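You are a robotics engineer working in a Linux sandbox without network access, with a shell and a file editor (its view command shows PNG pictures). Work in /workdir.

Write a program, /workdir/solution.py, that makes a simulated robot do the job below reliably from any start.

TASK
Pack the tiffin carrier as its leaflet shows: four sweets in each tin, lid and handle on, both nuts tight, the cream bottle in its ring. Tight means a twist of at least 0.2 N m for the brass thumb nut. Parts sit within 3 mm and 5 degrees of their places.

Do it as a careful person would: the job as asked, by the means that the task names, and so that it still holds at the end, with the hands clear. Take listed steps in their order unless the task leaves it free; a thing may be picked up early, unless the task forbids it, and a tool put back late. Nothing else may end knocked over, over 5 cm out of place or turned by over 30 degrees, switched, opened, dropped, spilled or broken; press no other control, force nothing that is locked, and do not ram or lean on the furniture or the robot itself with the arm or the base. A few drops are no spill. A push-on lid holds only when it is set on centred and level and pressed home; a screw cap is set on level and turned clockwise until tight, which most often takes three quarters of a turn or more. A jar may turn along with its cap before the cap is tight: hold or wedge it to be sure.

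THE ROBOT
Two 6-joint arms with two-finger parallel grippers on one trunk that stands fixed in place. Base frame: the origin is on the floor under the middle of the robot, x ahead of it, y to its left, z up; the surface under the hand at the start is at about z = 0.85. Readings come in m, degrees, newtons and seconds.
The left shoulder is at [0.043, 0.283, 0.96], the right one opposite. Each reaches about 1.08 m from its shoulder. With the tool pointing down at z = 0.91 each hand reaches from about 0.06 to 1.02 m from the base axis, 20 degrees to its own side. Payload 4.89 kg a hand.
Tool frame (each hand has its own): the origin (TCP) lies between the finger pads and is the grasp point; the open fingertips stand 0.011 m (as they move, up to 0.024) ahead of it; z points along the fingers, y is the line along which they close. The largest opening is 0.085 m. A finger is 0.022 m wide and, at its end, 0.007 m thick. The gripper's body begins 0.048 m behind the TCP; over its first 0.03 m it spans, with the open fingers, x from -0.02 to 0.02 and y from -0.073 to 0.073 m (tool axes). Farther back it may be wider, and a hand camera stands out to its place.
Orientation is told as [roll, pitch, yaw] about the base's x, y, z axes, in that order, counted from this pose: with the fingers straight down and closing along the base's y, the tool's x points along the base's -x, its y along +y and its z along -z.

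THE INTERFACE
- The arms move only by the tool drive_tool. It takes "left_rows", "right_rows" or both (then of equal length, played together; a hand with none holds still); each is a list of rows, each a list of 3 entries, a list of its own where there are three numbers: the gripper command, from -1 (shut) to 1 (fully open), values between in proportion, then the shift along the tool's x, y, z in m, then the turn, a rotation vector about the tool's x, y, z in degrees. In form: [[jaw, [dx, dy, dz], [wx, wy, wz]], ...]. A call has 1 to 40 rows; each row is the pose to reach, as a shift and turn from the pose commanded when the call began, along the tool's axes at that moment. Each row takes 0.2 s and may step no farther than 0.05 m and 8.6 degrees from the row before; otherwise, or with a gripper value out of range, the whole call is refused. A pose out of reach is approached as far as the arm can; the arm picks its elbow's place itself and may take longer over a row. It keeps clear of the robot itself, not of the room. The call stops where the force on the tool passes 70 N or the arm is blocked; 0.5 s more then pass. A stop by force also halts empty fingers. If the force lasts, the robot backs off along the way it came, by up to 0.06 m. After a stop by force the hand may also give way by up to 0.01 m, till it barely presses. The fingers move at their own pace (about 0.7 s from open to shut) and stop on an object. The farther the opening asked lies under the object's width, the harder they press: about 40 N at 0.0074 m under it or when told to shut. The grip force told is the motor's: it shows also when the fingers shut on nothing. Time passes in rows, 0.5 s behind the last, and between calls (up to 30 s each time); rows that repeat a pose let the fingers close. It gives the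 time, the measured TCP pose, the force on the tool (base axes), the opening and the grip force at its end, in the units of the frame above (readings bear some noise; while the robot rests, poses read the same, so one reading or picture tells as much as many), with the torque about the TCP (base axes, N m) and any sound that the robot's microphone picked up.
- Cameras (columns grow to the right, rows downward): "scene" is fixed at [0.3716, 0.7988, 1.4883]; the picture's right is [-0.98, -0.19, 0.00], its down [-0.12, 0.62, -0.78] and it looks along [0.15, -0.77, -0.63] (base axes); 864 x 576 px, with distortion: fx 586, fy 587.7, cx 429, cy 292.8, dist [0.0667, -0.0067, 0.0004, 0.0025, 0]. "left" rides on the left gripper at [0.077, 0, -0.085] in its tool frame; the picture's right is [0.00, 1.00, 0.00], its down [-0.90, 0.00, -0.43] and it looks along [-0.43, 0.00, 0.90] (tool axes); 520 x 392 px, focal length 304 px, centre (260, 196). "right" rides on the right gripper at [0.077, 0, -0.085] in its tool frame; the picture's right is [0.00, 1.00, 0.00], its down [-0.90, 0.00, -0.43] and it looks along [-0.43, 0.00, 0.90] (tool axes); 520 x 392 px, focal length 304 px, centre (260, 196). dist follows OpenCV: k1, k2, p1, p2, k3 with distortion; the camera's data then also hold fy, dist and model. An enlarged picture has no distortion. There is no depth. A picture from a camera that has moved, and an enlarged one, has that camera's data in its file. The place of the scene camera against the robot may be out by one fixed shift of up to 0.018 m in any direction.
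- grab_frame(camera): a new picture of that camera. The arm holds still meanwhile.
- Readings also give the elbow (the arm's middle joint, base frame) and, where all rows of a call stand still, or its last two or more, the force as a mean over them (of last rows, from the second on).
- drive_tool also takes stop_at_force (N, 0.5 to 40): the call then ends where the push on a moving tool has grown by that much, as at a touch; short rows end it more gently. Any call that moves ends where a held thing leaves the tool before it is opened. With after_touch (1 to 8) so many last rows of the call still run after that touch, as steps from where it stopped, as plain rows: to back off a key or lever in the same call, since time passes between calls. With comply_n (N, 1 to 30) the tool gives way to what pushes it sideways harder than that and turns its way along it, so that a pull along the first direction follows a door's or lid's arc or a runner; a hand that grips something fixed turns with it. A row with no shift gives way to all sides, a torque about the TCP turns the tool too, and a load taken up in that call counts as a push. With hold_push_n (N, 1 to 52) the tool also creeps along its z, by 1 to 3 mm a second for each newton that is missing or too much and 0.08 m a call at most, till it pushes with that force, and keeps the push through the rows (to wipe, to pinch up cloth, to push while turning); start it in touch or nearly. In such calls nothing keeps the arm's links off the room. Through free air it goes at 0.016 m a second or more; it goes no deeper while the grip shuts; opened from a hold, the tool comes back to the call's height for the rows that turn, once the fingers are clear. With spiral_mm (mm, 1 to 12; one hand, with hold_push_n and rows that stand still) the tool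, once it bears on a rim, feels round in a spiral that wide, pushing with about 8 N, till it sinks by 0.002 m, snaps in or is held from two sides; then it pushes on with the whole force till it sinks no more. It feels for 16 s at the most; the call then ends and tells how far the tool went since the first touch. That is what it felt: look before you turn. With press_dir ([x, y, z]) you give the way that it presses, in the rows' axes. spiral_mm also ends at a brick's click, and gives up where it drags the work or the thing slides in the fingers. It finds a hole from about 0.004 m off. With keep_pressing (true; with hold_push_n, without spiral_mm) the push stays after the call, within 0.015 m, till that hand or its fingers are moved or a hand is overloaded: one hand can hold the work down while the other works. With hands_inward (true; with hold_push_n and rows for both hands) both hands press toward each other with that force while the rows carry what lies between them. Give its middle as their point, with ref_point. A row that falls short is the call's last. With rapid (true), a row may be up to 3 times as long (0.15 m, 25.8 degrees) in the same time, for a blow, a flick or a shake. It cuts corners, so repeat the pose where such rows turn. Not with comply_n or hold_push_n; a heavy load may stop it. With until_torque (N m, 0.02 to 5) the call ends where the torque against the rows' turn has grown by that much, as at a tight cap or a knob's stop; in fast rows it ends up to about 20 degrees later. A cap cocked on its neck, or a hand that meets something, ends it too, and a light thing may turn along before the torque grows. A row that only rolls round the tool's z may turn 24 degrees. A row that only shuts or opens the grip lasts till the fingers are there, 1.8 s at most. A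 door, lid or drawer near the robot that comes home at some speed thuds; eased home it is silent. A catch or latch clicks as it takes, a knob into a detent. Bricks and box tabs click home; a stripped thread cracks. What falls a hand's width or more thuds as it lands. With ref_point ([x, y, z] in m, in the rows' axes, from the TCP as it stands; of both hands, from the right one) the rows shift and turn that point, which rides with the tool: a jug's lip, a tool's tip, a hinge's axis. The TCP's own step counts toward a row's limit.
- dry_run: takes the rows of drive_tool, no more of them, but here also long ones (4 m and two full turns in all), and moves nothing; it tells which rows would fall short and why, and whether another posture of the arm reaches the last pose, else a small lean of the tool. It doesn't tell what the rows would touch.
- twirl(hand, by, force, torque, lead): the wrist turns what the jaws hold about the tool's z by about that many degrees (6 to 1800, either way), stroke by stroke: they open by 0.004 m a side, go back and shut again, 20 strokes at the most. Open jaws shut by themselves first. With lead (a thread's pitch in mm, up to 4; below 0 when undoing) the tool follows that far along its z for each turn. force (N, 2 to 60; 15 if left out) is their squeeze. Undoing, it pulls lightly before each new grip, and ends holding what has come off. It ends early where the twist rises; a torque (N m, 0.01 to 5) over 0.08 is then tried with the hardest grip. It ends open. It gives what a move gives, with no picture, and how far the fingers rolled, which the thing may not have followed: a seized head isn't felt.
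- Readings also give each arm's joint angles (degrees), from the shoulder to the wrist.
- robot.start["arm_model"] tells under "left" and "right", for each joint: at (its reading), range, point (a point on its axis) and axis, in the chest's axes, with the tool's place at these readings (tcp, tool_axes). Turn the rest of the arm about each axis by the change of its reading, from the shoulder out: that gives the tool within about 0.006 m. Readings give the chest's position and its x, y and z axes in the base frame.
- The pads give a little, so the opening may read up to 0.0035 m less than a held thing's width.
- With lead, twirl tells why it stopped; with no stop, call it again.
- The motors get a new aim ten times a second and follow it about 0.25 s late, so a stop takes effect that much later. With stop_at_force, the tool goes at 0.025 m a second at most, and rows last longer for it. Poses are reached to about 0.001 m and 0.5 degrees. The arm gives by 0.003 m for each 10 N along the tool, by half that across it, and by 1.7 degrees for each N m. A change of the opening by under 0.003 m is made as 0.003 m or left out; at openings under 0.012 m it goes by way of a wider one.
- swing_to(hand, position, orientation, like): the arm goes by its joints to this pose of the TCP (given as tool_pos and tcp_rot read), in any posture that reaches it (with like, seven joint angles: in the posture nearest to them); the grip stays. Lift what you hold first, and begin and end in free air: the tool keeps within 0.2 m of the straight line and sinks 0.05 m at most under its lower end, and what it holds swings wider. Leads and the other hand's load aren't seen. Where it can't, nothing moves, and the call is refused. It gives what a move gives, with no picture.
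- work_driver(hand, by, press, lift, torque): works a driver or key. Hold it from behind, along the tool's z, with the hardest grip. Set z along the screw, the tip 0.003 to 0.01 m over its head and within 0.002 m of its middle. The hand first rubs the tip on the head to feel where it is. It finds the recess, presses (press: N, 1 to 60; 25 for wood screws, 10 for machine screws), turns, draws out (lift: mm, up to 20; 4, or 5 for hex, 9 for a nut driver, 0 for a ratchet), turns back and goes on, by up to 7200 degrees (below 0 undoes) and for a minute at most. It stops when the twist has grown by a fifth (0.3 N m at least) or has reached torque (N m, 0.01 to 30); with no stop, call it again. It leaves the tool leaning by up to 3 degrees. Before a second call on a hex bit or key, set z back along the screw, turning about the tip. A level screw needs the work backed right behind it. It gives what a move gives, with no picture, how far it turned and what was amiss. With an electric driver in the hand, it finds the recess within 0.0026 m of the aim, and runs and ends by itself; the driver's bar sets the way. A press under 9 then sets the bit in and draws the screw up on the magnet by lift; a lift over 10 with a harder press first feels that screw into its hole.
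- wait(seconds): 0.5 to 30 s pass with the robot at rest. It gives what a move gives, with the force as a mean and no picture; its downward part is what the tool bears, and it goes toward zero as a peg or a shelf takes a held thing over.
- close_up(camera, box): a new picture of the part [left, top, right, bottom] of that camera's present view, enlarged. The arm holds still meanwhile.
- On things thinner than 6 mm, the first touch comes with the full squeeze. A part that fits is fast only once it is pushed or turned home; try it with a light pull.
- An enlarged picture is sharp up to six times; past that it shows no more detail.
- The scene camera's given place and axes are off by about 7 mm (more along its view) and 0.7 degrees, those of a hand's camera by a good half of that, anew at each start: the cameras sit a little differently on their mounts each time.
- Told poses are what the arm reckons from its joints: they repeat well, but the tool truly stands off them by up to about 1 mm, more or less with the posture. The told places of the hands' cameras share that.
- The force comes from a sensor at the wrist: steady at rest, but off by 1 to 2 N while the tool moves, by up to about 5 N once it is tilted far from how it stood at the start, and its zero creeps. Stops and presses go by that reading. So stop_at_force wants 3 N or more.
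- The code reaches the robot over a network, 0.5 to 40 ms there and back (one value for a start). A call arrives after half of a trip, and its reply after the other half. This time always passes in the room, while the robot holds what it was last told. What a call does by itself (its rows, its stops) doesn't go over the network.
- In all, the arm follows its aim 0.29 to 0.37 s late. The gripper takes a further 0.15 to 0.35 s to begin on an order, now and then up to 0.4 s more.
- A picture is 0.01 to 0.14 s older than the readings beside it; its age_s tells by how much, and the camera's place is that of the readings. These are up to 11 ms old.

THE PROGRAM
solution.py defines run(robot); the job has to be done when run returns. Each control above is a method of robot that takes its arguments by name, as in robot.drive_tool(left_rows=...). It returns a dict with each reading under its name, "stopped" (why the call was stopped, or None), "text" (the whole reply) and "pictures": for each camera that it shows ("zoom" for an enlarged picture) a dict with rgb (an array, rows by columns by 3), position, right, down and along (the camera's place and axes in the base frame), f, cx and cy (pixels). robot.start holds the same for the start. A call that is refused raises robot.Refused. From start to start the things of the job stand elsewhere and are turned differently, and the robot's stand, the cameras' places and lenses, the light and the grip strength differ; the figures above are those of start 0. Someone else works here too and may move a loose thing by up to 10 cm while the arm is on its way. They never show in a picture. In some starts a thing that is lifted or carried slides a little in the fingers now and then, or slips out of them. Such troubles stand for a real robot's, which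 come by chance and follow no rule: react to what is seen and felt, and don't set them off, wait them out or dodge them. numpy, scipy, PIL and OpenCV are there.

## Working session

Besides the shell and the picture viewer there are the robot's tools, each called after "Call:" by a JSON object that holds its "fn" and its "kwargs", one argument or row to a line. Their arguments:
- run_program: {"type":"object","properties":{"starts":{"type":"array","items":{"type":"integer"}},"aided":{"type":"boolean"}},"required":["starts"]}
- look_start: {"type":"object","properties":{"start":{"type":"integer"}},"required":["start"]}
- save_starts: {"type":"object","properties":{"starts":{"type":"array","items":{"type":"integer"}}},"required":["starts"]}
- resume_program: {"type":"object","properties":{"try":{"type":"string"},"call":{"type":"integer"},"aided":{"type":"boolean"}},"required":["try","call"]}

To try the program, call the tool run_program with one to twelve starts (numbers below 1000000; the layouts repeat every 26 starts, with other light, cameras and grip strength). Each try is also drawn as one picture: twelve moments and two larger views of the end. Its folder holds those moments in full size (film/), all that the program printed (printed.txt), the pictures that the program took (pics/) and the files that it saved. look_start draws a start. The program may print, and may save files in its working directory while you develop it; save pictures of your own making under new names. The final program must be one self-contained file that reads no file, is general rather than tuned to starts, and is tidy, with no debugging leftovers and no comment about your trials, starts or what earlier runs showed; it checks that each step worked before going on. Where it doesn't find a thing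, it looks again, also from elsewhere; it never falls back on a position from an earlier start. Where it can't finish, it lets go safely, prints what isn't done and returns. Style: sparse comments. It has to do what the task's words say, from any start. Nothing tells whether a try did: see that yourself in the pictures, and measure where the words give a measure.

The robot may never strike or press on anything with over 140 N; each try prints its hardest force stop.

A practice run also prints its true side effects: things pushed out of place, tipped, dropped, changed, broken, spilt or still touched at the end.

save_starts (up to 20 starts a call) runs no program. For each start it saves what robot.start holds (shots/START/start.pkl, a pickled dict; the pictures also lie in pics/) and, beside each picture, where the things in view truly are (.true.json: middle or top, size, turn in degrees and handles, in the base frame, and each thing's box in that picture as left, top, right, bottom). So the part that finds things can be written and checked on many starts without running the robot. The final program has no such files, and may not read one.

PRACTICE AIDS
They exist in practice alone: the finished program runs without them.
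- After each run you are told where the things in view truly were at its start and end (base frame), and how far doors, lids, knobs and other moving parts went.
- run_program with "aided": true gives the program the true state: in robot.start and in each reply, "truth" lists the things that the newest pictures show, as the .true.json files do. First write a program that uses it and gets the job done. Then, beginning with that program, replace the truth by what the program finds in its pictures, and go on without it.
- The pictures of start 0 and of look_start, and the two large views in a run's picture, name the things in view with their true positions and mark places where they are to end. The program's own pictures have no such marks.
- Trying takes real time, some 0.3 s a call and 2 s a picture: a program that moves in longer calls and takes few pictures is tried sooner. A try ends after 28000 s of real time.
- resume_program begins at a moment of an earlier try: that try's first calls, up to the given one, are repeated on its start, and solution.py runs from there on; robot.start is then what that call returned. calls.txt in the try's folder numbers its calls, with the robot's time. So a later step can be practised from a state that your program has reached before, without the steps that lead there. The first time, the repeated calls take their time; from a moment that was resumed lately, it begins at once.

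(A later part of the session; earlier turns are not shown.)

```bash
cd /workdir; cat src/50_job.py
```

```text
# ---------------------------------------------------------------- handling

DETOUR = 100
LIKELY = 0.3
SNUG, TIGHT = 0.1, 0.28
NUDGES = [0, 0] + [1.5 * MM * heading(yaw) for yaw in range(0, 360, 60)]


def all_round(pose, step=5):
    return [pose.spun(yaw) for yaw in range(0, 360, step)]


class Handler(Cell):
    """Finds, takes and sets down loose things."""

    def __init__(self, robot):
        super().__init__(robot)
        self.misses = collections.Counter()

    def tightness(self, arm, pose, opening, obstacles):
        """A penalty for lack of room, at this pose and on the way up from it."""
        low = pose(corners(gripper_boxes(opening)))
        if (low[:, 2] < np.where(self.board.inset(low) > -2 * MM, BOARD, TABLE) + 2.5 * MM).any():
            return np.inf
        least = ROOMY
        starts = [pose, pose.backed(0.04)] if tilt_of(-pose.axis) > 2 else [pose]
        for rise, start in itertools.product(np.arange(0, self.carrier.height + 0.03 - pose.p[2], 0.025), starts):
            least = min(least, arm.clearance(start.raised(rise), opening, obstacles))
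            if least < 1.2 * MM:
                return np.inf
        return 12 * np.log(ROOMY / least)

    def best_seat(self, arm, load, hold, seats, rise):
        """Of the poses (in base axes) that the load may take, the one that suits the arm best, with its cost."""
        obstacles, to_tool = self.obstacles(seats[0].p), load.pose.inverse()
        options = [(arm.effort((seat @ to_tool).raised(rise)) + arm.effort(seat @ to_tool) / 4, seat) for seat in seats]
        return cheapest(options, lambda seat: self.tightness(arm, seat @ to_tool, self.release_opening(load.kind, hold), obstacles),
                        lambda seat: arm.manages(seat @ to_tool))

    @staticmethod
    def release_opening(kind, hold):
        return hold.width + (5 if kind.small else 12) * MM

    def best_hold(self, arm, thing, seats, rise):
        obstacles = self.obstacles(thing.middle, without=thing)

        def penalty(hold):
            tight = self.tightness(arm, hold.pose, hold.open, obstacles)
            if thing.kind.small or tight == np.inf:
                return tight
            load = Thing(thing.kind, hold.pose.inverse() @ thing.pose)
            return tight + min(self.best_seat(arm, load, hold, seats, rise)[0], DETOUR)

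        options = [(hold.cost + arm.effort(hold.pose.backed(0.05)), hold) for hold in thing.kind.holds(thing.pose)]
        cost, hold = cheapest(options, penalty, lambda hold: arm.manages(hold.pose))
        if thing.kind.small:
            cost += min(DETOUR, *(arm.effort(Pose(seat.p + (rise + 0.03) * UP, DOWN)) for seat in seats[::len(seats) // 2]))
        return cost, hold

    def stances(self, spot):
        for tin in [thing.pose for thing in self.loose if thing.kind in TINS] + [self.carrier.top_pose] * (self.carrier.top.kind in TINS):
            if norm(tin.local(spot)[:2]) < 52 * MM:
                return [(axis, tin.p[2] + (9 if odds == 1 else 12) * MM, odds) for axis, odds in STANCES]
        return list(self.board.stances(spot))

    def inspect(self, arm, thing):
        """Looks closely at a thing and corrects what is known of it. Returns whether it is there."""
        views = self.circle_round(arm, thing.middle, thing.kind.radius + 25 * MM, without=thing)
        if thing.kind.small:
            found = identify(thing.pose.p, views, self.stances(thing.pose.p), reach=12 * MM)
            thing.kind, thing.pose, thing.score = found.kind, found.pose, found.score
            return thing.score > 0.27
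        thing.pose, thing.score = fit_large(thing.kind.shape, thing.pose, views, (4, 4, 2, 2, 2, 5))
        return thing.score > 0.5

    def candidates(self, kind):
        """The things that are or may be of this kind, the most promising first."""
        things = [thing for thing in self.loose if thing.kind is kind or kind.small and thing.kind.small and thing.score < LIKELY]
        return sorted(things, key=lambda thing: thing.pose.tilt - 20 * thing.score if thing.score > LIKELY
                      else 300 - 100 * thing.score - 10 * (thing.kind is kind))[:8]

    def seek(self, kind, things, seats, rise):
        """One of the things that proves to be of this kind, with the arm and the hold to take it by."""
        for thing in things:
            plans = [(self.best_hold(arm, thing, seats, rise)[0], arm) for arm in self.arms]
            cost, arm = min(plans, key=lambda plan: plan[0])
            if cost == np.inf:
                arm = self.arms[int(thing.middle[1] < 0)]
            expected = thing.score > LIKELY
            if expected and not kind.soft:
                self.carrier.measure(self.sight_carrier(arm))
            if not self.inspect(arm, thing):
                self.loose.remove(thing)
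                if expected:
                    raise Trouble(f'the {kind.name} is no longer there')
            elif thing.kind is kind:
                for taker in sorted(self.arms, key=lambda each: self.best_hold(each, thing, seats, rise)[0] - 25 * (each is arm)):
                    self.park(taker.other)
                    hold = self.best_hold(taker, thing, seats, rise)[1]
                    if hold:
                        return taker, thing, hold
        raise Trouble(f'no {kind.name} was found that can be taken')

    def sight_carrier(self, arm, count=3):
        top = self.carrier.top_pose
        target = vec(*top.p[:2], (top.p[2] + BOARD + ROD_TOP) / 2)
        views = []
        for back, side in ((0.13, 0.09), (0.06, 0), (0.13, -0.09))[::3 - count or 1]:
            if self.view_from(arm, target, vec(target[0] - back, target[1] + side * arm.sign, self.carrier.height + 0.17)):
                views.append(arm.look_at(target, 0.115))
        return views

    def close_in(self, arm, thing, hold):
        """Brings the open fingers round a thing, aiming by a last look. Returns where the thing was seen."""
        kind = thing.kind
        self.go(arm, hold.pose.backed(0.04), hold.open)
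        view = arm.look_at(thing.middle, kind.radius + 12 * MM)
        if kind.small:
            found = best_guess(kind, [(thing.pose, 1, (1.5, 1.5, 0.3, 0.3, 0.3, 0.3))], [view], lattice(4 * MM))
            pose, there = found.pose, found.score > 0.14
        else:
            pose, share = fit(kind.shape, thing.pose, [view], (1.5, 1.5, 0.5, 0.3, 0.3, 1), (3, 1.5, 0.8))
            there = share > 0.4
        if not there:
            raise Trouble(f'the {kind.name} is no longer there')
        goal = pose @ thing.pose.inverse() @ hold.pose
        if goal.backed(0.04).gap(arm.pose)[0] > 0.8 * MM:
            arm.move(goal.backed(0.03))
        if arm.touch(goal) and goal.gap(arm.pose)[0] > 3 * MM:
            arm.move(goal.backed(0.04))
            raise Trouble(f'the fingers met something at the {kind.name}')
        return pose

    def pick(self, arm, thing, hold):
        kind, pose = thing.kind, self.close_in(arm, thing, hold)
        self.loose.remove(thing)
        arm.take(kind, pose, hold, 0.4 * MM * min(self.misses[kind], 2))
        arm.move(arm.lowered_to_reach(arm.aim.raised(0.06), arm.aim.p[2] + 0.02), step=0.02)
        try:
            arm.regard_load()
        except Trouble:
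            self.misses[kind] += 1
            raise

    def let_go(self, arm):
        """Opens the fingers a little and draws them back. Returns the thing as it was left."""
        thing = Thing(arm.load.kind, arm.pose @ arm.load.pose)
        arm.grip(max(self.release_opening(thing.kind, arm.hold), arm.opening + 4 * MM))
        arm.load = None
        arm.move(arm.aim.backed(0.04), step=0.015)
        return thing

    def free_spots(self, arm, radius):
        cells = GRID[::5, ::5].reshape(-1, 3) + BOARD * UP
        cells = cells[self.board.inset(cells) > 75 * MM]
        taken = np.vstack([self.carrier.body] + [thing.body for thing in self.loose])
        space = cKDTree(taken[:, :2]).query(cells[:, :2])[0] - radius
        merit = np.minimum(space, 0.05) - 0.08 * norm(cells - self.board.pose(vec(-0.05, -0.05 * arm.sign, 0)))
        spots = []
        for k in np.argsort(-merit):
            if space[k] > 8 * MM and all(norm(cells[k] - spot) > 0.05 for spot in spots) and len(spots) < 6:
                spots.append(cells[k])
        return spots

    def set_aside(self, arm):
        """Sets the load down on a free part of the board: upright if the arm can, else lying ready to be stood up."""
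        kind = arm.load.kind
        stances = [[UP]]
        if kind.small:
            stances += [[turn(heading(yaw) * tilt) @ UP for yaw in range(0, 360, 30)] for tilt in range(5, kind.steady + 1, 5)]
            stances += [[turn(vec(tilt, 0, 0)) @ UP for tilt in (86, -86)]]
        for axes, spot in itertools.product(stances, self.free_spots(arm, kind.radius)):
            poses = [Pose(spot + UP * (kind.shape.depth(axis) if kind.small else 0), turn(lean_of(axis))) for axis in axes]
            seat = self.best_seat(arm, arm.load, arm.hold, [q for pose in poses for q in all_round(pose, 15)], 0.05)[1]
            if seat:
                break
        else:
            raise Trouble(f'there is no room to set the {kind.name} down')
        self.go(arm, (seat @ arm.load.pose.inverse()).raised(0.03))
        with contextlib.suppress(Trouble):
            arm.regard_load()
        tool = seat @ arm.load.pose.inverse()
        arm.touch(tool.raised(BOARD - MM - tool(arm.load.body)[:, 2].min()), step=3 * MM)
        self.loose.append(self.let_go(arm))

    def recover(self):
        """Empties the hands and looks everything over again."""
        for arm in self.arms:
            if arm.load and not arm.empty():
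                self.set_aside(arm)
            arm.load = None
        self.survey()


# ---------------------------------------------------------------- the job

class Packer(Handler):
    def next_step(self):
        """The part that the leaflet asks for next, the poses it may end in, the height to come from and how to put it there."""
        carrier = self.carrier
        count = len(carrier.layers) - 1
        if carrier.free_slots:
            kind = SWEETS[count - 1]
            return kind, all_round(self.slot_pose(kind, carrier.free_slots[0])), 45 * MM, self.put_sweet
        if count < 5:
            kind = (TINS + [COVER, YOKE])[count]
            return kind, all_round(carrier.pose.raised(kind.seat), 180), ROD_TOP + 8 * MM - kind.eyelet - kind.seat, self.put_layer
        if carrier.bare_rods:
            seats = [q for side in carrier.bare_rods for q in all_round(self.nut_pose(side), 15)]
            return THUMB_NUT, seats, 15 * MM, self.put_nut
        if carrier.bottle is None:
            return CREAM, all_round(self.bottle_pose(), 15), 35 * MM, self.put_bottle
        return None

    def slot_pose(self, kind, slot):
        return self.carrier.top_pose @ Pose(vec(*slot, 9) * MM + UP * kind.shape.height / 2)

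    def nut_pose(self, side):
        return self.carrier.pose @ Pose([side * ROD, 0, ROD_TOP + NUT.height / 2])

    def bottle_pose(self):
        return self.carrier.pose @ Pose(vec(0, 92.3, 4) * MM + UP * BOTTLE.height / 2)

    def advance(self):
        """Packs the next part, or brings it or whatever lies in its way to a better place."""
        if not self.carrier.bare_rods and not self.carrier.tight:
            return self.tighten_nuts()
        kind, seats, rise, _ = self.next_step()
        strays = [thing for thing in self.loose if thing.score > LIKELY and self.carrier.carries(thing)]
        if strays:
            kind = strays[0].kind
        arm, thing, hold = self.seek(kind, strays[:1] or self.candidates(kind), seats, rise)
        self.pick(arm, thing, hold)
        _, seats, rise, put = self.next_step()
        awry = strays or kind.small and thing.pose.tilt > 4
        seat = None if awry else self.best_seat(arm, arm.load, hold, seats, rise)[1]
        if seat is None:
            self.set_aside(arm)
        else:
            put(arm, seat, rise)

    def guide(self, arm, seat):
        """A function that gives the tool's pose for the load at a height over its seat, as both were last seen."""
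        local = self.carrier.pose.inverse() @ seat
        return lambda height, shift=0: (self.carrier.pose @ local).raised(height).shifted(shift) @ arm.load.pose.inverse()

    def put_layer(self, arm, seat, rise):
        carrier, kind, tool = self.carrier, arm.load.kind, self.guide(arm, seat)
        self.go(arm, arm.lowered_to_reach(tool(rise + 20 * MM), tool(rise).p[2]))
        for shift in NUDGES:
            arm.regard_load()
            carrier.measure([arm.look_at(carrier.pose(UP * 0.12), 0.15)], (1, 1, 0.3, 0.1, 0.1, 0.3), 0.3)
            arm.move(tool(rise, shift))
            if not arm.touch(tool(rise - 17 * MM, shift), step=2 * MM) or arm.empty():
                break
            arm.move(tool(rise, shift))
        else:
            raise Trouble(f'the {kind.name} does not go on the rods')
        for shift in NUDGES[:2] + NUDGES:
            arm.touch(tool(-5 * MM, shift), force=5)
            height = arm.pose.p[2] - tool(0).p[2]
            if height < 2 * MM or arm.empty():
                break
            arm.move(tool(height + 2 * MM, shift))
        else:
            raise Trouble(f'the {kind.name} sticks on the rods')
        self.let_go(arm)
        self.check_layer(arm, kind)

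    def check_layer(self, arm, kind):
        """Counts a layer as packed if it is seen on its seat, and else as loose."""
        carrier, views = self.carrier, self.sight_carrier(arm)
        seat = carrier.pose.raised(kind.seat)
        pose, share = fit(kind.shape, seat, views, (2, 2, 3, 2, 2, 2), (5, 2.5, 1.2))
        if share < 0.45:
            raise Trouble(f'the {kind.name} is not on the carrier')
        if abs(pose.p[2] - seat.p[2]) > 2.5 * MM or pose.tilt > 2.5:
            self.loose.append(Thing(kind, pose))
        else:
            carrier.layers.append(Thing(kind, carrier.pose.inverse() @ pose))
            carrier.sweets = {}
            carrier.measure(views)

    def put_sweet(self, arm, seat, rise):
        carrier, kind = self.carrier, arm.load.kind
        local = carrier.top_pose.inverse() @ seat

        def tool(height):
            return (carrier.top_pose @ local).raised(height) @ arm.load.pose.inverse()

        self.go(arm, arm.lowered_to_reach(tool(0).at_height(carrier.height + 0.05), tool(rise).p[2]))
        for height in (25 * MM, 12 * MM):
            arm.regard_load()
            carrier.measure([arm.look_at(carrier.top_pose(UP * 0.03), 0.08)], (2, 2, 0.3, 0.1, 0.1, 1))
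            arm.move(tool(height), step=0.03)
        arm.touch(tool(0.5 * MM), step=2 * MM)
        self.let_go(arm)
        carrier.sweets[carrier.free_slots[0]] = Thing(kind, local)
        self.check_sweets(arm)

    def check_sweets(self, arm):
        """Any sweet that does not stand in its ring counts as loose again."""
        carrier, views = self.carrier, []
        target = carrier.top_pose(UP * 0.025)
        for back, side in ((0.02, 0.04), (0.08, -0.04)):
            if self.view_from(arm, target, vec(target[0] - back, target[1] - side * arm.sign, carrier.height + 0.12)):
                views.append(arm.look_at(target, 0.07))
        carrier.measure(views, (2, 2, 0.5, 0.2, 0.2, 1))
        for slot, sweet in list(carrier.sweets.items()):
            seat = self.slot_pose(sweet.kind, slot)
            found = best_guess(sweet.kind, [(seat, 1, (2, 2, 1.5, 5, 5, 0.1))], views, lattice(4 * MM))
            if found.score < 0.2 or norm(found.pose.p - seat.p) > 3 * MM or found.pose.tilt > 5.5:
                del carrier.sweets[slot]
                self.loose.append(identify(seat.p, views, self.stances(seat.p), [sweet.kind], 16 * MM))

    def put_nut(self, arm, seat, rise):
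        """Runs a nut down until it nearly bears; tightened alone, it would lever the lid up."""
        carrier, tool = self.carrier, self.guide(arm, seat)
        side = int(np.sign(carrier.pose.local(seat.p)[0]))
        self.go(arm, arm.lowered_to_reach(tool(0.05), tool(rise).p[2]))
        arm.regard_load()
        carrier.measure([arm.look_at(carrier.pose(vec(side * 0.04, 0, 0.17)), 0.11)], (2, 2, 0.3, 0.1, 0.1, 1), 0.3)
        for shift in NUDGES:
            arm.move(tool(rise))
            arm.regard_load()
            view = arm.look_at(carrier.pose(vec(side * ROD, 0, 0.17)), 0.025)
            carrier.pose, _ = fit(rods_outline(165, [side]), carrier.pose, [view], (1, 1, 0.2, 0.01, 0.01, 0.01), (2, 1))
            arm.move(tool(4 * MM, shift))
            arm.touch(tool(-11 * MM, shift), force=4, step=2 * MM)
            if arm.pose.p[2] < tool(-3.5 * MM).p[2]:
                break
        else:
            raise Trouble('the nut does not go on the rod')
        arm.twirl(1700, SNUG)
        self.let_go(arm)
        carrier.nuts[side] = Thing(THUMB_NUT, Pose([side * ROD, 0, NUT_SEAT + NUT.height / 2]))
        self.check_nuts(arm)

    def check_nuts(self, arm):
        """Returns the widest gap that is seen under a nut."""
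        carrier, views = self.carrier, self.sight_carrier(arm)
        carrier.measure(views, (4, 4, 1.5, 1, 1, 5))
        for side, nut in list(carrier.nuts.items()):
            guess = carrier.pose @ nut.pose, 1, (1.5, 1.5, 3, 1, 1, 0.1)
            found = best_guess(THUMB_NUT, [guess], views, np.outer(np.arange(-4, 9, 2) * MM, UP))
            if found.score < 0.2:
                del carrier.nuts[side]
                raise Trouble('a nut is not on its rod')
            nut.pose = carrier.pose.inverse() @ found.pose
        return max(nut.pose.p[2] for nut in carrier.nuts.values()) - NUT.height / 2 - NUT_SEAT

    def turn_nut(self, side, angle, torque):
        nut = Thing(THUMB_NUT, Pose(self.carrier.pose(self.carrier.nuts[side].pose.p)))
        options = [(arm.effort(hold.pose.backed(0.05)) + 10 * arm.parked, (arm, hold))
                   for arm in self.arms for hold in THUMB_NUT.holds(nut.pose) if hold.cost < 1]
        arm, hold = min(options, key=lambda entry: entry[0])[1]
        self.close_in(arm, nut, hold)
        rolled, met = arm.twirl(angle, torque)
        arm.move(arm.aim.backed(0.04), step=0.015)
        return arm, rolled, met

    def tighten_nuts(self):
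        """Tightens the nuts in turn, gently at first, until neither gives any more."""
        nuts, firm = self.carrier.nuts, 0
        order = sorted(nuts, key=lambda side: -nuts[side].pose.p[2])
        for torque, side in zip([SNUG] * 2 + [TIGHT] * 6, itertools.cycle(order)):
            arm, rolled, met = self.turn_nut(side, 900 if torque == SNUG else 360, torque)
            self.check_nuts(arm)
            firm = (firm * (rolled < 30) + 1) * (met and torque == TIGHT)
            if firm == 2:
                self.carrier.tight = self.check_nuts(arm) < 2.5 * MM and self.carrier.top.pose.tilt < 2.5
                break
        if not self.carrier.tight:
            raise Trouble('the nuts are not tight')

    def put_bottle(self, arm, seat, rise):
        carrier, tool = self.carrier, self.guide(arm, seat)
        self.go(arm, arm.lowered_to_reach(tool(0.19), tool(rise).p[2]))
        for height in (rise + 15 * MM, rise):
            arm.regard_load()
            view = arm.look_at(carrier.pose(vec(0, 92.3, 25) * MM), 0.04)
            carrier.pose, share = fit(Outline(BOTTLE_RING), carrier.pose, [view], (2, 2, 0.3, 0.01, 0.01, 0.01))
            if share < 0.4:
                raise Trouble('the ring is not where it was')
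            arm.move(tool(height), step=0.03)
        for shift in NUDGES[1:]:
            arm.move(tool(28 * MM, shift))
            arm.touch(tool(-6 * MM, shift), step=3 * MM)
            if arm.pose.p[2] < tool(6 * MM).p[2]:
                break
        else:
            raise Trouble('the bottle does not go into its ring')
        self.let_go(arm)
        seat = self.bottle_pose()
        found = best_guess(CREAM, [(seat, 1, (2, 2, 3, 3, 3, 0.1))], self.circle_round(arm, seat.p, 0.06), lattice(2 * MM))
        if found.score < 0.2 or norm(found.pose.p - seat.p) > 4 * MM:
            raise Trouble('the bottle is not in its ring')
        carrier.bottle = Thing(CREAM, carrier.pose.inverse() @ found.pose)


def run(robot):
    packer = Packer(robot)
    packer.prepare()
    packer.survey()
    for _ in range(60):
        if packer.next_step() is None:
            break
        try:
            packer.advance()
        except Trouble as trouble:
            print('Trying again:', trouble)
            packer.recover()
```

```bash
cd /workdir; cat dev/hooks.py dev/build.py dev/exp_skip.py dev/lg.py; ls runs runs/024*26 | head -60
```

```text
# ---- development hooks
import pickle as _pk, base64 as _b64, zlib as _zl, io as _io, time as _time, traceback as _tb
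_S = dict(calls=0, t=0.0, n=0, log=None, robot=None, truth={}, pic=0)
def L(*a):
    _S['log'].write('[%d %.0f] ' % (_S['calls'], _S['t']) + ' '.join(str(x) for x in a) + '\n'); _S['log'].flush()
def _f(p): return '(%s t%.1f y%.1f)' % (' '.join('%.1f' % v for v in p.p * 1e3), p.tilt, p.yaw)
_KINDS = {k.name: k for k in SMALL + TINS + [COVER, YOKE, BASE]}
class _P(_pk.Pickler):
    def persistent_id(self, o):
        if o is _S['robot']: return 'robot'
        if isinstance(o, Kind): return o.name
        if isinstance(o, type) and o.__name__ in ('Packer', 'Arm', 'Carrier', 'Thing', 'Pose', 'Board', 'Hold'): return '#' + o.__name__
class _U(_pk.Unpickler):
    def persistent_load(self, i): return _S['robot'] if i == 'robot' else globals()[i[1:]] if i[0] == '#' else _KINDS[i]
def _plain(o):
    if isinstance(o, Kind): return ('K', o.name)
    if o is _S['robot']: return ('R',)
    if type(o).__name__ in ('Packer', 'Arm', 'Carrier', 'Thing', 'Pose', 'Board', 'Hold'): return ('O', type(o).__name__, _plain({k: v for k, v in o.__dict__.items() if k != 'other'}))
    if isinstance(o, collections.Counter): return ('C',)
    if isinstance(o, dict): return ('D', [(k, _plain(v)) for k, v in o.items()])
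    if isinstance(o, list): return ('L', [_plain(v) for v in o])
    if isinstance(o, np.ndarray): return ('A', o.tolist())
    return ('V', o.item() if isinstance(o, np.generic) else o)
def _rich(o):
    t = o[0]
    if t == 'K': return _KINDS[o[1]]
    if t == 'R': return _S['robot']
    if t == 'C': return collections.Counter()
    if t == 'O':
        x = object.__new__(globals()[o[1]]); x.__dict__.update(_rich(o[2])); return x
    if t == 'D': return {k: _rich(v) for k, v in o[1]}
    if t == 'L': return [_rich(v) for v in o[1]]
    if t == 'A': return np.array(o[1])
    return o[1]
def _overlay(view, items, text):
    s = 260 / view.rgb.shape[0]
    im = cv2.resize(view.rgb, None, fx=s, fy=s, interpolation=cv2.INTER_AREA)
    c = cv2.resize(view.clear, im.shape[1::-1], interpolation=cv2.INTER_NEAREST)
    im[cv2.morphologyEx(c, cv2.MORPH_GRADIENT, np.ones((2, 2))) > 0] = (0, 255, 255)
    for shape, pose in items:
        P, T, N, cue, shown = shape.edges(pose.local(view.camera.p))
        for u in view.project(pose(P[shown])):
            if abs(u).max() < 3000: cv2.circle(im, tuple(np.round(((u + .5) * s - .5) * 16).astype(int)), 12, (255, 0, 0), -1, cv2.LINE_AA, 4)
    cv2.putText(im, text, (2, 12), 0, 0.42, (255, 255, 255), 3); cv2.putText(im, text, (2, 12), 0, 0.42, (200, 0, 0), 1)
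    return im
def _save(views, items, tag):
    ims = [_overlay(v, items, '%d %s' % (_S['calls'], tag)) for v in views[:3]]
    _S['pic'] += 1
    cv2.imwrite('ov_%04d_%04d_%s.jpg' % (_S['calls'], _S['pic'], tag.split()[0]), np.hstack(ims)[..., ::-1], [1, 88])
def _truth(name, p):
    c = [t for t in _S['truth'].get('last', []) if name.split()[0] in t['name']]
    if not c: return ''
    t = min(c, key=lambda t: norm(np.array(t['centre']) - p))
    return 'err %s tilt %s' % (((p - t['centre']) * 1e3).round(1), t['tilt'])
import sys as _sys
_fit, _bg = fit, best_guess
def fit(shape, start, views, *a, **k):
    pose, share = _fit(shape, start, views, *a, **k)
    who = _sys._getframe(1).f_code.co_name
    if who == 'fit_large' and a[1:] != ((1.5, 0.8),): return pose, share
    if who == 'fit_large': who = _sys._getframe(2).f_code.co_name
    if who not in ('best_guess', '__init__', '<listcomp>') or (who == '<listcomp>' and _sys._getframe(2).f_code.co_name == 'load_seen'):
        L(' fit', who, _f(pose), 'moved', ((pose.p - start.p) * 1e3).round(1), '%.1f' % start.gap(pose)[1], 'share %.2f' % share)
        if who != 'find': _save(views, [(shape, pose)], '%s %.2f' % (who.strip('<>'), share))
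    return pose, share
def best_guess(kind, guesses, views, *a, **k):
    th = _bg(kind, guesses, views, *a, **k)
    who = _sys._getframe(1).f_code.co_name
    if who != 'identify':
        L(' guess', who, kind.name, _f(th.pose), 'moved', ((th.pose.p - guesses[0][0].p) * 1e3).round(1), 'score %.2f' % th.score, _truth(kind.name, th.pose.p))
        _save([v.patch(th.pose.p, kind.radius + 0.014) for v in views], [(kind.shape, th.pose)], '%s %.2f' % (who, th.score))
    return th
_id = identify
def identify(spot, views, *a, **k):
    th = _id(spot, views, *a, **k)
    who = _sys._getframe(1).f_code.co_name
    if who != 'find_small' or th.score > 0.15: L(' identify', who, th.kind.name, _f(th.pose), 'score %.2f' % th.score, _truth(th.kind.name, th.pose.p) if who != 'find_small' else '')
    if who != 'find_small': _save([v.patch(th.pose.p, th.kind.radius + 0.014) for v in views], [(th.kind.shape, th.pose)], '%s %.2f' % (who, th.score))
    return th
def _trace(cls, name, show=None):
    f = getattr(cls, name)
    def g(self, *a, **k):
        t0 = _time.process_time()
        try: r = f(self, *a, **k)
        except Trouble as e:
            L('trouble in', name, e); raise
        if show: L(name, show(self, r, *a, **k), 'cpu %.1f' % (_time.process_time() - t0))
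        return r
    setattr(cls, name, g)
_trace(Arm, 'touch', lambda s, r, goal, **k: '%s %s left %s F %s T %s' % (s.side, r, ((s.pose.p - goal.p) * 1e3).round(1), s.force.round(1), s.torque.round(2)))
_trace(Arm, 'grip', lambda s, r, o: '%s asked %.1f width %.1f squeeze %.1f' % (s.side, o * 1e3, s.width * 1e3, s.squeeze))
_trace(Arm, 'regard_load', lambda s, r: '%s %s w %.1f sq %.1f' % (s.load.kind.name, _f(s.load.pose), s.width * 1e3, s.squeeze))
_trace(Handler, 'seek', lambda s, r, *a: '%s %s %s hold %s yaw %.0f lean %s' % (r[0].side, r[1].kind.name, _f(r[1].pose), (r[2].pose.p * 1e3).round(0), *[np.round(v) for v in yaw_and_lean(r[2].pose.R)]))
_trace(Handler, 'set_aside', lambda s, r, arm: _f(s.loose[-1].pose))
_trace(Cell, 'survey', lambda s, r: ' | '.join('%s %s' % (k.name[:3], ' '.join('%.0f' % (t.score * 100) + ('/%.0f' % t.pose.tilt) * int(t.pose.tilt > 3) for t in sorted(s.loose, key=lambda t: -t.score) if t.kind is k and t.score > 0.2)) for k in _KINDS.values() if any(t.kind is k for t in s.loose)))
_trace(Cell, 'calibrate', lambda s, r, arm, tin: '%s %s %s' % (r, (arm.fix[:3] * 1e3).round(1), np.degrees(arm.fix[3:]).round(2)))
_adv = Packer.advance
def _advance(self):
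    open('state_%04d.txt' % _S['calls'], 'w').write(_b64.b64encode(_zl.compress(_pk.dumps(_plain(self)))).decode())
    L('=== STEP', self.next_step()[0].name)
    _S['n'] += 1
    if STOP_AT and STOP_AT(self) or _S['n'] > MAX_STEPS: raise SystemExit
    return _adv(self)
Packer.advance = _advance
_rec = Packer.recover
def _recover(self):
    _S['troubles'] = _S.get('troubles', 0) + 1
    L('TROUBLE ->', _sys.exc_info()[1])
    if _S['troubles'] > MAX_TROUBLES: raise SystemExit
    return _rec(self)
Packer.recover = _recover
_run = run
def run(robot):
    _S['robot'] = robot; _S['log'] = open('log.txt', 'w'); _S['calls'] = CALL0
    def note(r):
        if 'time' in r: _S['t'] = r['time']
        if r.get('truth') is not None and r.get('pictures'): _S['truth']['last'] = r['truth'] if isinstance(r['truth'], list) else r['truth']['things']
        return r
    for nm in ('grab_frame', 'close_up', 'drive_tool', 'wait', 'twirl', 'swing_to', 'dry_run', 'work_driver'):
        def wrapf(f, nm=nm):
            def g(**k):
                _S['calls'] += 1
                r = note(f(**k))
                if nm == 'dry_run' and 'fall short' in r['text']: L('dry', r['text'][:130])
                if nm == 'twirl': L('twirl', k['by'], k['torque'], 'rolled', r.get('fingers rolled'), 'strokes', r.get('strokes'), r['stopped'], [(x, r[x]) for x in r if 'sound' in x])
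                elif r.get('stopped') and 'stop_at_force' not in k or VERBOSE(k): L(nm, 'stopped:', r.get('stopped'), '|', ' ; '.join(x for x in r['text'].split('\n') if not any(w in x for w in ('joint', 'elbow', 'chest', 'time:', ('left_' if 'right_rows' in k or k.get('hand') == 'right' else 'right_')))) if nm == 'twirl' or VERBOSE(k) else '')
                return r
            return g
        setattr(robot, nm, wrapf(getattr(robot, nm)))
    if STATE:
        state = _rich(_pk.loads(_zl.decompress(_b64.b64decode(STATE))))
        def init(self, robot): self.misses = collections.Counter(); self.__dict__.update(state.__dict__); self.arms[0].other, self.arms[1].other = self.arms[::-1]
        Packer.__init__ = init; Packer.prepare = lambda self: None
        sv = Packer.survey
        def once(self): Packer.survey = sv
        Packer.survey = once
    try: (EXPERIMENT or _run)(robot)
    except SystemExit: L('exit')
    except Exception:
        L(_tb.format_exc()); print(_tb.format_exc()[-600:])
    L('END')
MAX_STEPS = 36; MAX_TROUBLES = 0; STOP_AT = None; STATE = None; CALL0 = 0; EXPERIMENT = None
def VERBOSE(k): return any(key in k for key in ('until_torque', 'hold_push_n', 'comply_n'))
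"""build.py [final] | [resume RUN CALL] [extra file or code ...]"""
import sys, glob, os
a = sys.argv[1:]
s = ''.join(open(f).read() for f in sorted(glob.glob('/workdir/src/*.py')))
if a[:1] != ['final']:
    s += open('/workdir/dev/hooks.py').read()
    if a[:1] == ['resume']:
        s += 'STATE = %r\nCALL0 = %d\n' % (open('/workdir/runs/%s/state_%04d.txt' % (a[1], int(a[2]))).read(), int(a[2])); a = a[3:]
    for x in a: s += (open(x).read() if os.path.exists(x) else x) + '\n'
compile(s, 'solution.py', 'exec')
open('/workdir/solution.py', 'w').write(s); print(len(s.splitlines()), 'lines')
Carrier.free_slots = property(lambda s: [])
_ol = Carrier.outline
Carrier.outline = lambda s: TIN if s.top.kind in TINS else _ol(s)
MAX_TROUBLES = 3; MAX_STEPS = 14
"""lg.py RUN [from to] [-v pattern]: compact log"""
import sys,re
a=sys.argv[1:]; pat=None
if '-v' in a: i=a.index('-v'); pat=a[i+1]; a=a[:i]
lo,hi=(int(a[1]),int(a[2])) if len(a)>2 else (0,10**9)
c=0; out=[]; cur=''; dry=0
for l in open(f'/workdir/runs/{a[0]}/log.txt',errors='replace'):
    m=re.match(r'\[(\d+) (\d+)\] *(.*)',l)
    if not m: out.append(l.rstrip()[:200]); continue
    c,t,s=int(m[1]),m[2],re.sub(r' cpu [\d.]+','',m[3])
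    if not lo<=c<=hi: continue
    if pat is not None:
        if re.search(pat,s): out.append(f'{c} '+re.sub(r' +',' ',s)[:330])
        continue
    if s.startswith('=== STEP'): out.append(f'{c}/{t}s {s[9:15]}:')
    elif not out: out.append('')
    if s.startswith('seek'): m=re.search(r'seek (.).*?\((\S+) (\S+) \S+ t(\S+)',s); out[-1]+=f' {m[1]}({float(m[2]):.0f},{float(m[3]):.0f} t{float(m[4]):.0f})'
    elif s.startswith('identify inspect'): out[-1]+=' i'+s[17:20]+re.search(r'score 0(\S+)',s)[1]
    elif s.startswith('fit inspect'): out[-1]+=' i'+re.search(r'share (\S+)',s)[1]
    elif s.startswith('grip') and float(s.split()[7])>0.25: out[-1]+=f' g{s.split()[5]}/{s.split()[7]}'
    elif s.startswith('guess load_seen'): out[-1]+=' '+re.search(r'score 0(\S+)',s)[1]
    elif s.startswith('touch') and 'True' in s: out[-1]+=' T'+re.search(r'left \[.* (\S+) *\] F',s)[1]
    elif s.startswith('set_aside'): out[-1]+=' ASIDE'
    elif s.startswith('guess check_sweets'): m=re.search(r't([\d.]+) y.*moved \[ *(\S+) +(\S+) +(\S+?) *\] score 0(\S+)',s); out[-1]+=f' c{(float(m[2])**2+float(m[3])**2)**.5:.1f}/{float(m[1]):.0f}'
    elif s.startswith('guess check_nuts') or s.startswith('guess put_bottle'): m=re.search(r'\(\S+ \S+ (\S+) t.*score 0(\S+)',s); out[-1]+=f' z{float(m[1])-858:.1f}s{m[2]}'
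    elif s.startswith('fit check_layer'): m=re.search(r't([\d.]+) y.*moved (\[.*\]).*share (\S+)',s); out[-1]+=f' L{m[2]}t{m[1]} {m[3]}'
    elif s.startswith('dry'): out[-1]+='d'
    elif re.match('TROUBLE|survey|twirl|exit|END|NOTE|Traceback',s) or 'stopped:' in s and 'held thing left' not in s: out.append(f'   {c} '+re.sub(r' +',' ',s)[:250]); out.append('    ')
print('\n'.join(re.sub(r'd{4,}',lambda m:f' d*{len(m[0])}',o) for o in out if o.strip()))
runs:
003_start0
004_start0
005_start0
005_start22
005_start23
005_start8
006_start0
007_start0
008_start0
008_start3
009_start26
009_start27
009_start28
009_start29
009_start30
009_start31
009_start32
009_start33
009_start34
010_start0
011_start26
011_start27
012_start26
013_start27
013_start28
013_start29
013_start30
013_start35
013_start36
013_start37
013_start42
013_start45
013_start46
014_start26
015_start26
016_start26
017_start26
018_start26
018_start28
019_start26
020_start26
021_start26
022_start26
023_start28
023_start29
023_start33
023_start48
024_start26
024_start33
024_start41
024_start48

runs/024_start26:
calls.txt
film
film.png
log.txt
ov_0020_0001_calibrate.jpg
ov_0020_0002_calibrate.jpg
```

```bash
cd /workdir; for s in 26 33 41 48; do echo "== $s"; python3 dev/lg.py 024_start$s 2>&1 | cut -c1-260 | grep -v '^  File\|^    ' | head -40; done; cat dev/slides.py | head -30
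```

```text
== 26
   129 survey coc 71/29 64/25 58 56 | gol 50 47/24 43 41 | flo 60 56 55 40 | thu 59 27/90 | cre 52 | gre 100 | yel 100 | pin 100 | lid 100 | han 100
129/66s green : i0.94 l(746,326 t0) g4.0/28.5 T5.2 L[0.1 0.5 0.7]t0.1 0.95
166/144s yellow: i0.96 l(671,155 t0) g4.0/28.7 T5.6 L[0.1 0.3 0.1]t0.1 0.96
203/193s pink t: i0.93 r(495,-359 t0) g4.0/28.8 T6.1 L[-0.4  0.2  1.1]t0.0 0.92
241/246s lid: i0.80 l(467,354 t0) g49.9/28.0 T4.9 L[ 0.1 -0.1 -0.4]t0.2 0.71
281/291s handle: i0.96 r(485,-130 t0) g15.6/26.9 T3.9 T10.2 T12.2 T15.8 T13.2 T11.2 T3. L[ 0.3 -1.2  0.6]t0.7 0.84
345/360s thumb : ithu.62 l(534,180 t0) g26.4/25.0 .43 .46 .47 .45 T9.6 .44 T3.6
   381 twirl 1700 0.1 rolled 1030.0 strokes 7 None []
   382 twirl 670.0 0.1 rolled 670.0 strokes 5 None []
392/525s thumb : ithu.39 r(424,-79 t86) g26.4/18.7 .31
   409 TROUBLE -> the right arm did not arrive (stopped in row 5 (right hand): the held thing left the tool; the commanded pose is now the measured one)
   498 survey coc 74/27 69/24 61 57 | gol 57/23 51 48 47 | flo 61 61 37 24 | thu 46/85 | cre 53
498/581s thumb : ithu.45 r(414,-93 t86) g26.4/19.0 .38 .41 .45 T1.5 ASIDE
529/643s thumb : ithu.46 r(540,59 t85) g26.4/19.0 .17 .25
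   548 TROUBLE -> there is no room to set the thumb nut down
   548 Traceback (most recent call last):
<run_path>.Trouble: there is no room to set the thumb nut down
During handling of the above exception, another exception occurred:
Traceback (most recent call last):
<run_path>.Trouble: there is no room to set the thumb nut down
   548 END
== 33
d
   128 survey coc 58 57 56 51 | gol 47 47/25 42 42 21/92 | flo 58 57 55 42 | thu 53 52 | cre 33 | gre 100 | yel 100 | pin 100 | lid 100 | han 100
128/62s green : i0.91 l(665,340 t0) g4.0/20.5 T5.3 L[ 0.1 -0.   0.3]t0.1 0.94
160/138s yellow: i0.95 l(619,155 t0) g4.0/20.2 T5. L[-0.2 -1.1 -0.3]t0.2 0.95
192/180s pink t: i0.92 r(424,-384 t0) g4.0/19.9 T5.9 L[ 0.9 -0.9  0.4]t0.0 0.91
233/228s lid: i0.71 l(439,362 t1) g49.9/20.6 T8.6 T8.8 T8.4 T8.3 T9.2 T8.9 T8.6 T8.8
   297 TROUBLE -> the lid does not go on the rods
   394 survey coc 57 56 54 53 | gol 45 44 32/26 30 22/78 | flo 57 53 50 37 | thu 58 55 | cre 62 | lid 100 | han 100
394/323s lid: i0.75 l(551,190 t0) g49.9/20.8 T4.4 L[-0.1 -0.8 -0.1]t0.2 0.72
427/389s handle: i0.88 r(403,-113 t0) g15.6/18.5
   450 TROUBLE -> the right arm did not arrive (stopped in row 4 (right hand): the held thing left the tool; the commanded pose is now the measured one)
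   541 survey coc 58 55 54 52 | gol 47 45 45 43/26 21/21 | flo 58 54 52 47 | thu 59 57 | cre 74 | han 100
541/438s handle: i0.82 r(401,-113 t0) g15.6/20.6 T5.3 L[ 0.5 -0.4  0.4]t0.5 0.88
580/501s thumb : ithu.60 l(432,16 t0) g26.8/22.5 .44 .46
   606 TROUBLE -> the left arm did not arrive (stopped in row 5 (left hand): the held thing left the tool; the commanded pose is now the measured one)
   695 survey coc 61 56 54 53 | gol 45 41 39 25/87 24 21/92 | flo 58 57 54 41 | thu 52 35 | cre 54
695/549s thumb : ithu.53 l(396,101 t0) g26.8/22.3 .16 .37 .52 .49 T2.8
   742 twirl 1700 0.1 rolled 1030.0 strokes 7 None []
   743 twirl 670.0 0.1 rolled 670.0 strokes 5 None []
752/730s thumb : ithu.35 r(407,34 t0) g24.8/18.7 .40 .44
   781 TROUBLE -> the right arm did not arrive (stopped in row 6 (right hand): the held thing left the tool; the commanded pose is now the measured one)
   781 exit
   781 END
== 41
d
   135 survey coc 63/24 56 51 50 | gol 55/28 49 48/24 48 | flo 62/25 56 56 46 | thu 62 60/16 | cre 81 21/84 20/86 | gre 100 | yel 100 | pin 100 | lid 100 | han 100
135/62s green : i0.94 l(530,310 t0) g3.8/39.2 T5.1 L[ 0.7 -0.6  0.1]t0.2 0.95
192/140s yellow: i0.96 l(520,104 t0) g3.8/39.5 T5.2 L[ 1.1 -0.1  0.2]t0.1 0.95
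234/182s pink t: i0.92 r(358,-385 t0) g3.8/39.6 T5. L[ 0.5 -0.5  0.3]t0.2 0.91
281/234s lid: i0.73 l(329,278 t0) g50.0/37.2 T4.1 L[ 0.7  0.4 -0.1]t0.3 0.72
324/277s handle: i0.99 r(335,-180 t0) g15.7/40.6 T5.7 L[ 0.4 -1.   0.2]t0.7 0.80
363/321s thumb : ithu.63 r(351,-37 t0) g26.2/42.0 .48 .52 .41 .40 T4.6
   396 twirl 1700 0.1 rolled 1060.0 strokes 7 None []
   397 twirl 640.0 0.1 rolled 640.0 strokes 5 None []
405/474s thumb : ithu.59 igol.16 icre.25 igol.12 icre.19 igol.15 igol.05 igol.07
   467 TROUBLE -> no thumb nut was found that can be taken
   560 survey coc 62/24 59 54 50 | gol 54/28 50/23 47 31 | flo 69/24 56 53 32 | thu 58/16 | cre 69 23/88
560/554s thumb : ithu.61 igol.14 icre.25 icre.15 igol.18 igol.13
   607 TROUBLE -> no thumb nut was found that can be taken
   699 survey coc 59/23 53 52 49 | gol 55/27 44 42 42/24 21/89 21/22 | flo 69/24 54 53 41 | thu 62/13 | cre 80 20/87
699/650s thumb : ithu.59 igol.16 igol.13 igol.11
   743 TROUBLE -> a view is out of reach
   836 survey coc 62/23 57 55 53 | gol 57/27 45 34 25/22 21 | flo 58/25 56 55 42 | thu 58 | cre 80 21/84
836/737s thumb : ithu.60 igol.48 igol.14 igol.18 igol.14 icre.22 igol.11 igol.07
   901 TROUBLE -> no thumb nut was found that can be taken
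   901 exit
   901 END
== 48
   130 survey coc 64 59 59 58 | gol 54 47 46 45 21/92 21/90 | flo 60 59 53 39 | thu 51 49/47 | cre 70 | gre 100 | yel 100 | pin 100 | lid 100 | han 100
130/69s green : i0.92 l(655,399 t0) g4.0/38.9 T5.4 L[ 0.   0.2 -0.1]t0.1 0.91
162/147s yellow: i0.94 l(621,204 t0) g4.0/38.3 T5.2 L[ 0.7  0.2 -0.2]t0.1 0.92
195/192s pink t: i0.93 r(417,-302 t0) g4.0/38.6 T5.1 L[-0.8 -0.1 -0.1]t0.1 0.94
233/244s lid: i0.74 l(437,421 t0) g50.1/36.5 T9.7 T8.9 T8.9 T8.7 T9.2
   284 TROUBLE -> the carrier is not where it was
   379 survey coc 63 58 57 55 | gol 51 50 47 34 | flo 61 57 52 39 | thu 53 53/42 | cre | lid 100 | han 100
379/331s lid: i0.76 l(588,250 t0) g50.1/35.8 T5.1 L[-0.4  0.4 -0.2]t0.1 0.69
413/400s handle: i0.80 l(428,-27 t0) g15.6/37.3 T5.9 L[0.7 1.  0.1]t0.5 0.82
450/442s thumb : ithu.60 l(456,186 t0) g26.4/24.5 .48 .47
   476 TROUBLE -> the left arm did not arrive (stopped in row 10 (left hand): the held thing left the tool; the commanded pose is now the measured one)
   567 survey coc 65 55 55 49 | gol 54 50 50 45 21/87 21/85 21/22 | flo 62 60 52 33 | thu 48/46 42 | cre 58
567/492s thumb : ithu.43 l(577,168 t0) g24.8/22.0 .45 .38 .39 .42 T11.6 .40 T12. .44 T11.3 .43 T10.8 .42 T10.9 .44 T11.4 .39 T11.9 .41 T10.9
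   631 TROUBLE -> the nut does not go on the rod
   726 survey coc 62 62 59 58 | gol 53 46 45 43 23 22/92 21/92 | flo 58 58 53 39 | thu 52/46 42 | cre 66
726/607s thumb : ithu.41 r(488,-49 t0) g24.8/20.2 .46 .48 .43 .44 T13.8 .46 T10.4 .45 T10.7 .45 T10.9 .45 T10.5 .45 T10.8 .48 T11.2 .44 T10.9
   790 TROUBLE -> the nut does not go on the rod
   790 exit
   790 END
import re,sys,glob
for d in sorted(sum((glob.glob(f'/workdir/runs/{a}*') for a in sys.argv[1:]),[])):
    out=[];cur=None
    for l in open(d+'/log.txt',errors='replace'):
        if '] seek ' in l: cur=[l.split()[4][:3]+':']; out.append(cur); first=None
        m=re.search(r'regard_load .*\((\S+) (\S+) (\S+) t(\S+) y(\S+)\)',l)
        if m and cur:
            v=[float(x) for x in m.groups()]
            if first is None: first=v; cur.append('z%.0f'%v[2])
            d_=[v[0]-first[0],v[2]-first[2],v[3]-first[3]]
            if max(abs(d_[0]),abs(d_[1]))>1.5 or abs(d_[2])>2: cur.append('(%.1f,%.1f,%.0f)'%tuple(d_)); first=v
        if 'held thing left' in l and 'TROUBLE' in l and cur: cur.append('LOST')
    print(d[-11:],' '.join(''.join(c) for c in out))
```

```bash
cd /workdir; python3 dev/ov.py 024_start33 255 266; cat dev/ov.py; grep -n "held thing" runs/024_start*/log.txt | cut -c1-200
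```

```text
13
"""ov.py RUN from to [pattern]: sheet of overlays"""
import sys, glob, cv2, numpy as np, re
run, a, b = sys.argv[1], int(sys.argv[2]), int(sys.argv[3]); pat = sys.argv[4] if len(sys.argv) > 4 else ''
fs = [f for f in sorted(glob.glob(f'/workdir/runs/{run}/ov_*.jpg')) if a <= int(f.split('ov_')[1][:4]) <= b and re.search(pat, f.split('ov_')[1])]
rows, row, W = [], [], 1750
for f in fs:
    im = cv2.imread(f)
    if sum(i.shape[1] for i in row) + im.shape[1] > W: rows.append(row); row = []
    row.append(im)
rows.append(row); rows = [np.hstack(r) for r in rows[:5]]; w = max(r.shape[1] for r in rows)
cv2.imwrite('/workdir/pics/m1.png', np.vstack([np.pad(r, ((0, 0), (0, w - r.shape[1]), (0, 0))) for r in rows])); print(len(fs))
runs/024_start26/log.txt:231:[409 559] drive_tool stopped: stopped in row 5 (right hand): the held thing left the tool; the commanded pose is now the measured one | 
runs/024_start26/log.txt:232:[409 559] TROUBLE -> the right arm did not arrive (stopped in row 5 (right hand): the held thing left the tool; the commanded pose is now the measured one)
runs/024_start33/log.txt:238:[450 414] drive_tool stopped: stopped in row 4 (right hand): the held thing left the tool; the commanded pose is now the measured one | 
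runs/024_start33/log.txt:239:[450 414] TROUBLE -> the right arm did not arrive (stopped in row 4 (right hand): the held thing left the tool; the commanded pose is now the measured one)
runs/024_start33/log.txt:298:[606 528] drive_tool stopped: stopped in row 5 (left hand): the held thing left the tool; the commanded pose is now the measured one | 
runs/024_start33/log.txt:299:[606 528] TROUBLE -> the left arm did not arrive (stopped in row 5 (left hand): the held thing left the tool; the commanded pose is now the measured one)
runs/024_start33/log.txt:360:[781 760] drive_tool stopped: stopped in row 6 (right hand): the held thing left the tool; the commanded pose is now the measured one | 
runs/024_start33/log.txt:361:[781 760] TROUBLE -> the right arm did not arrive (stopped in row 6 (right hand): the held thing left the tool; the commanded pose is now the measured one)
runs/024_start48/log.txt:250:[476 468] drive_tool stopped: stopped in row 10 (left hand): the held thing left the tool; the commanded pose is now the measured one | 
runs/024_start48/log.txt:251:[476 468] TROUBLE -> the left arm did not arrive (stopped in row 10 (left hand): the held thing left the tool; the commanded pose is now the measured one)
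```

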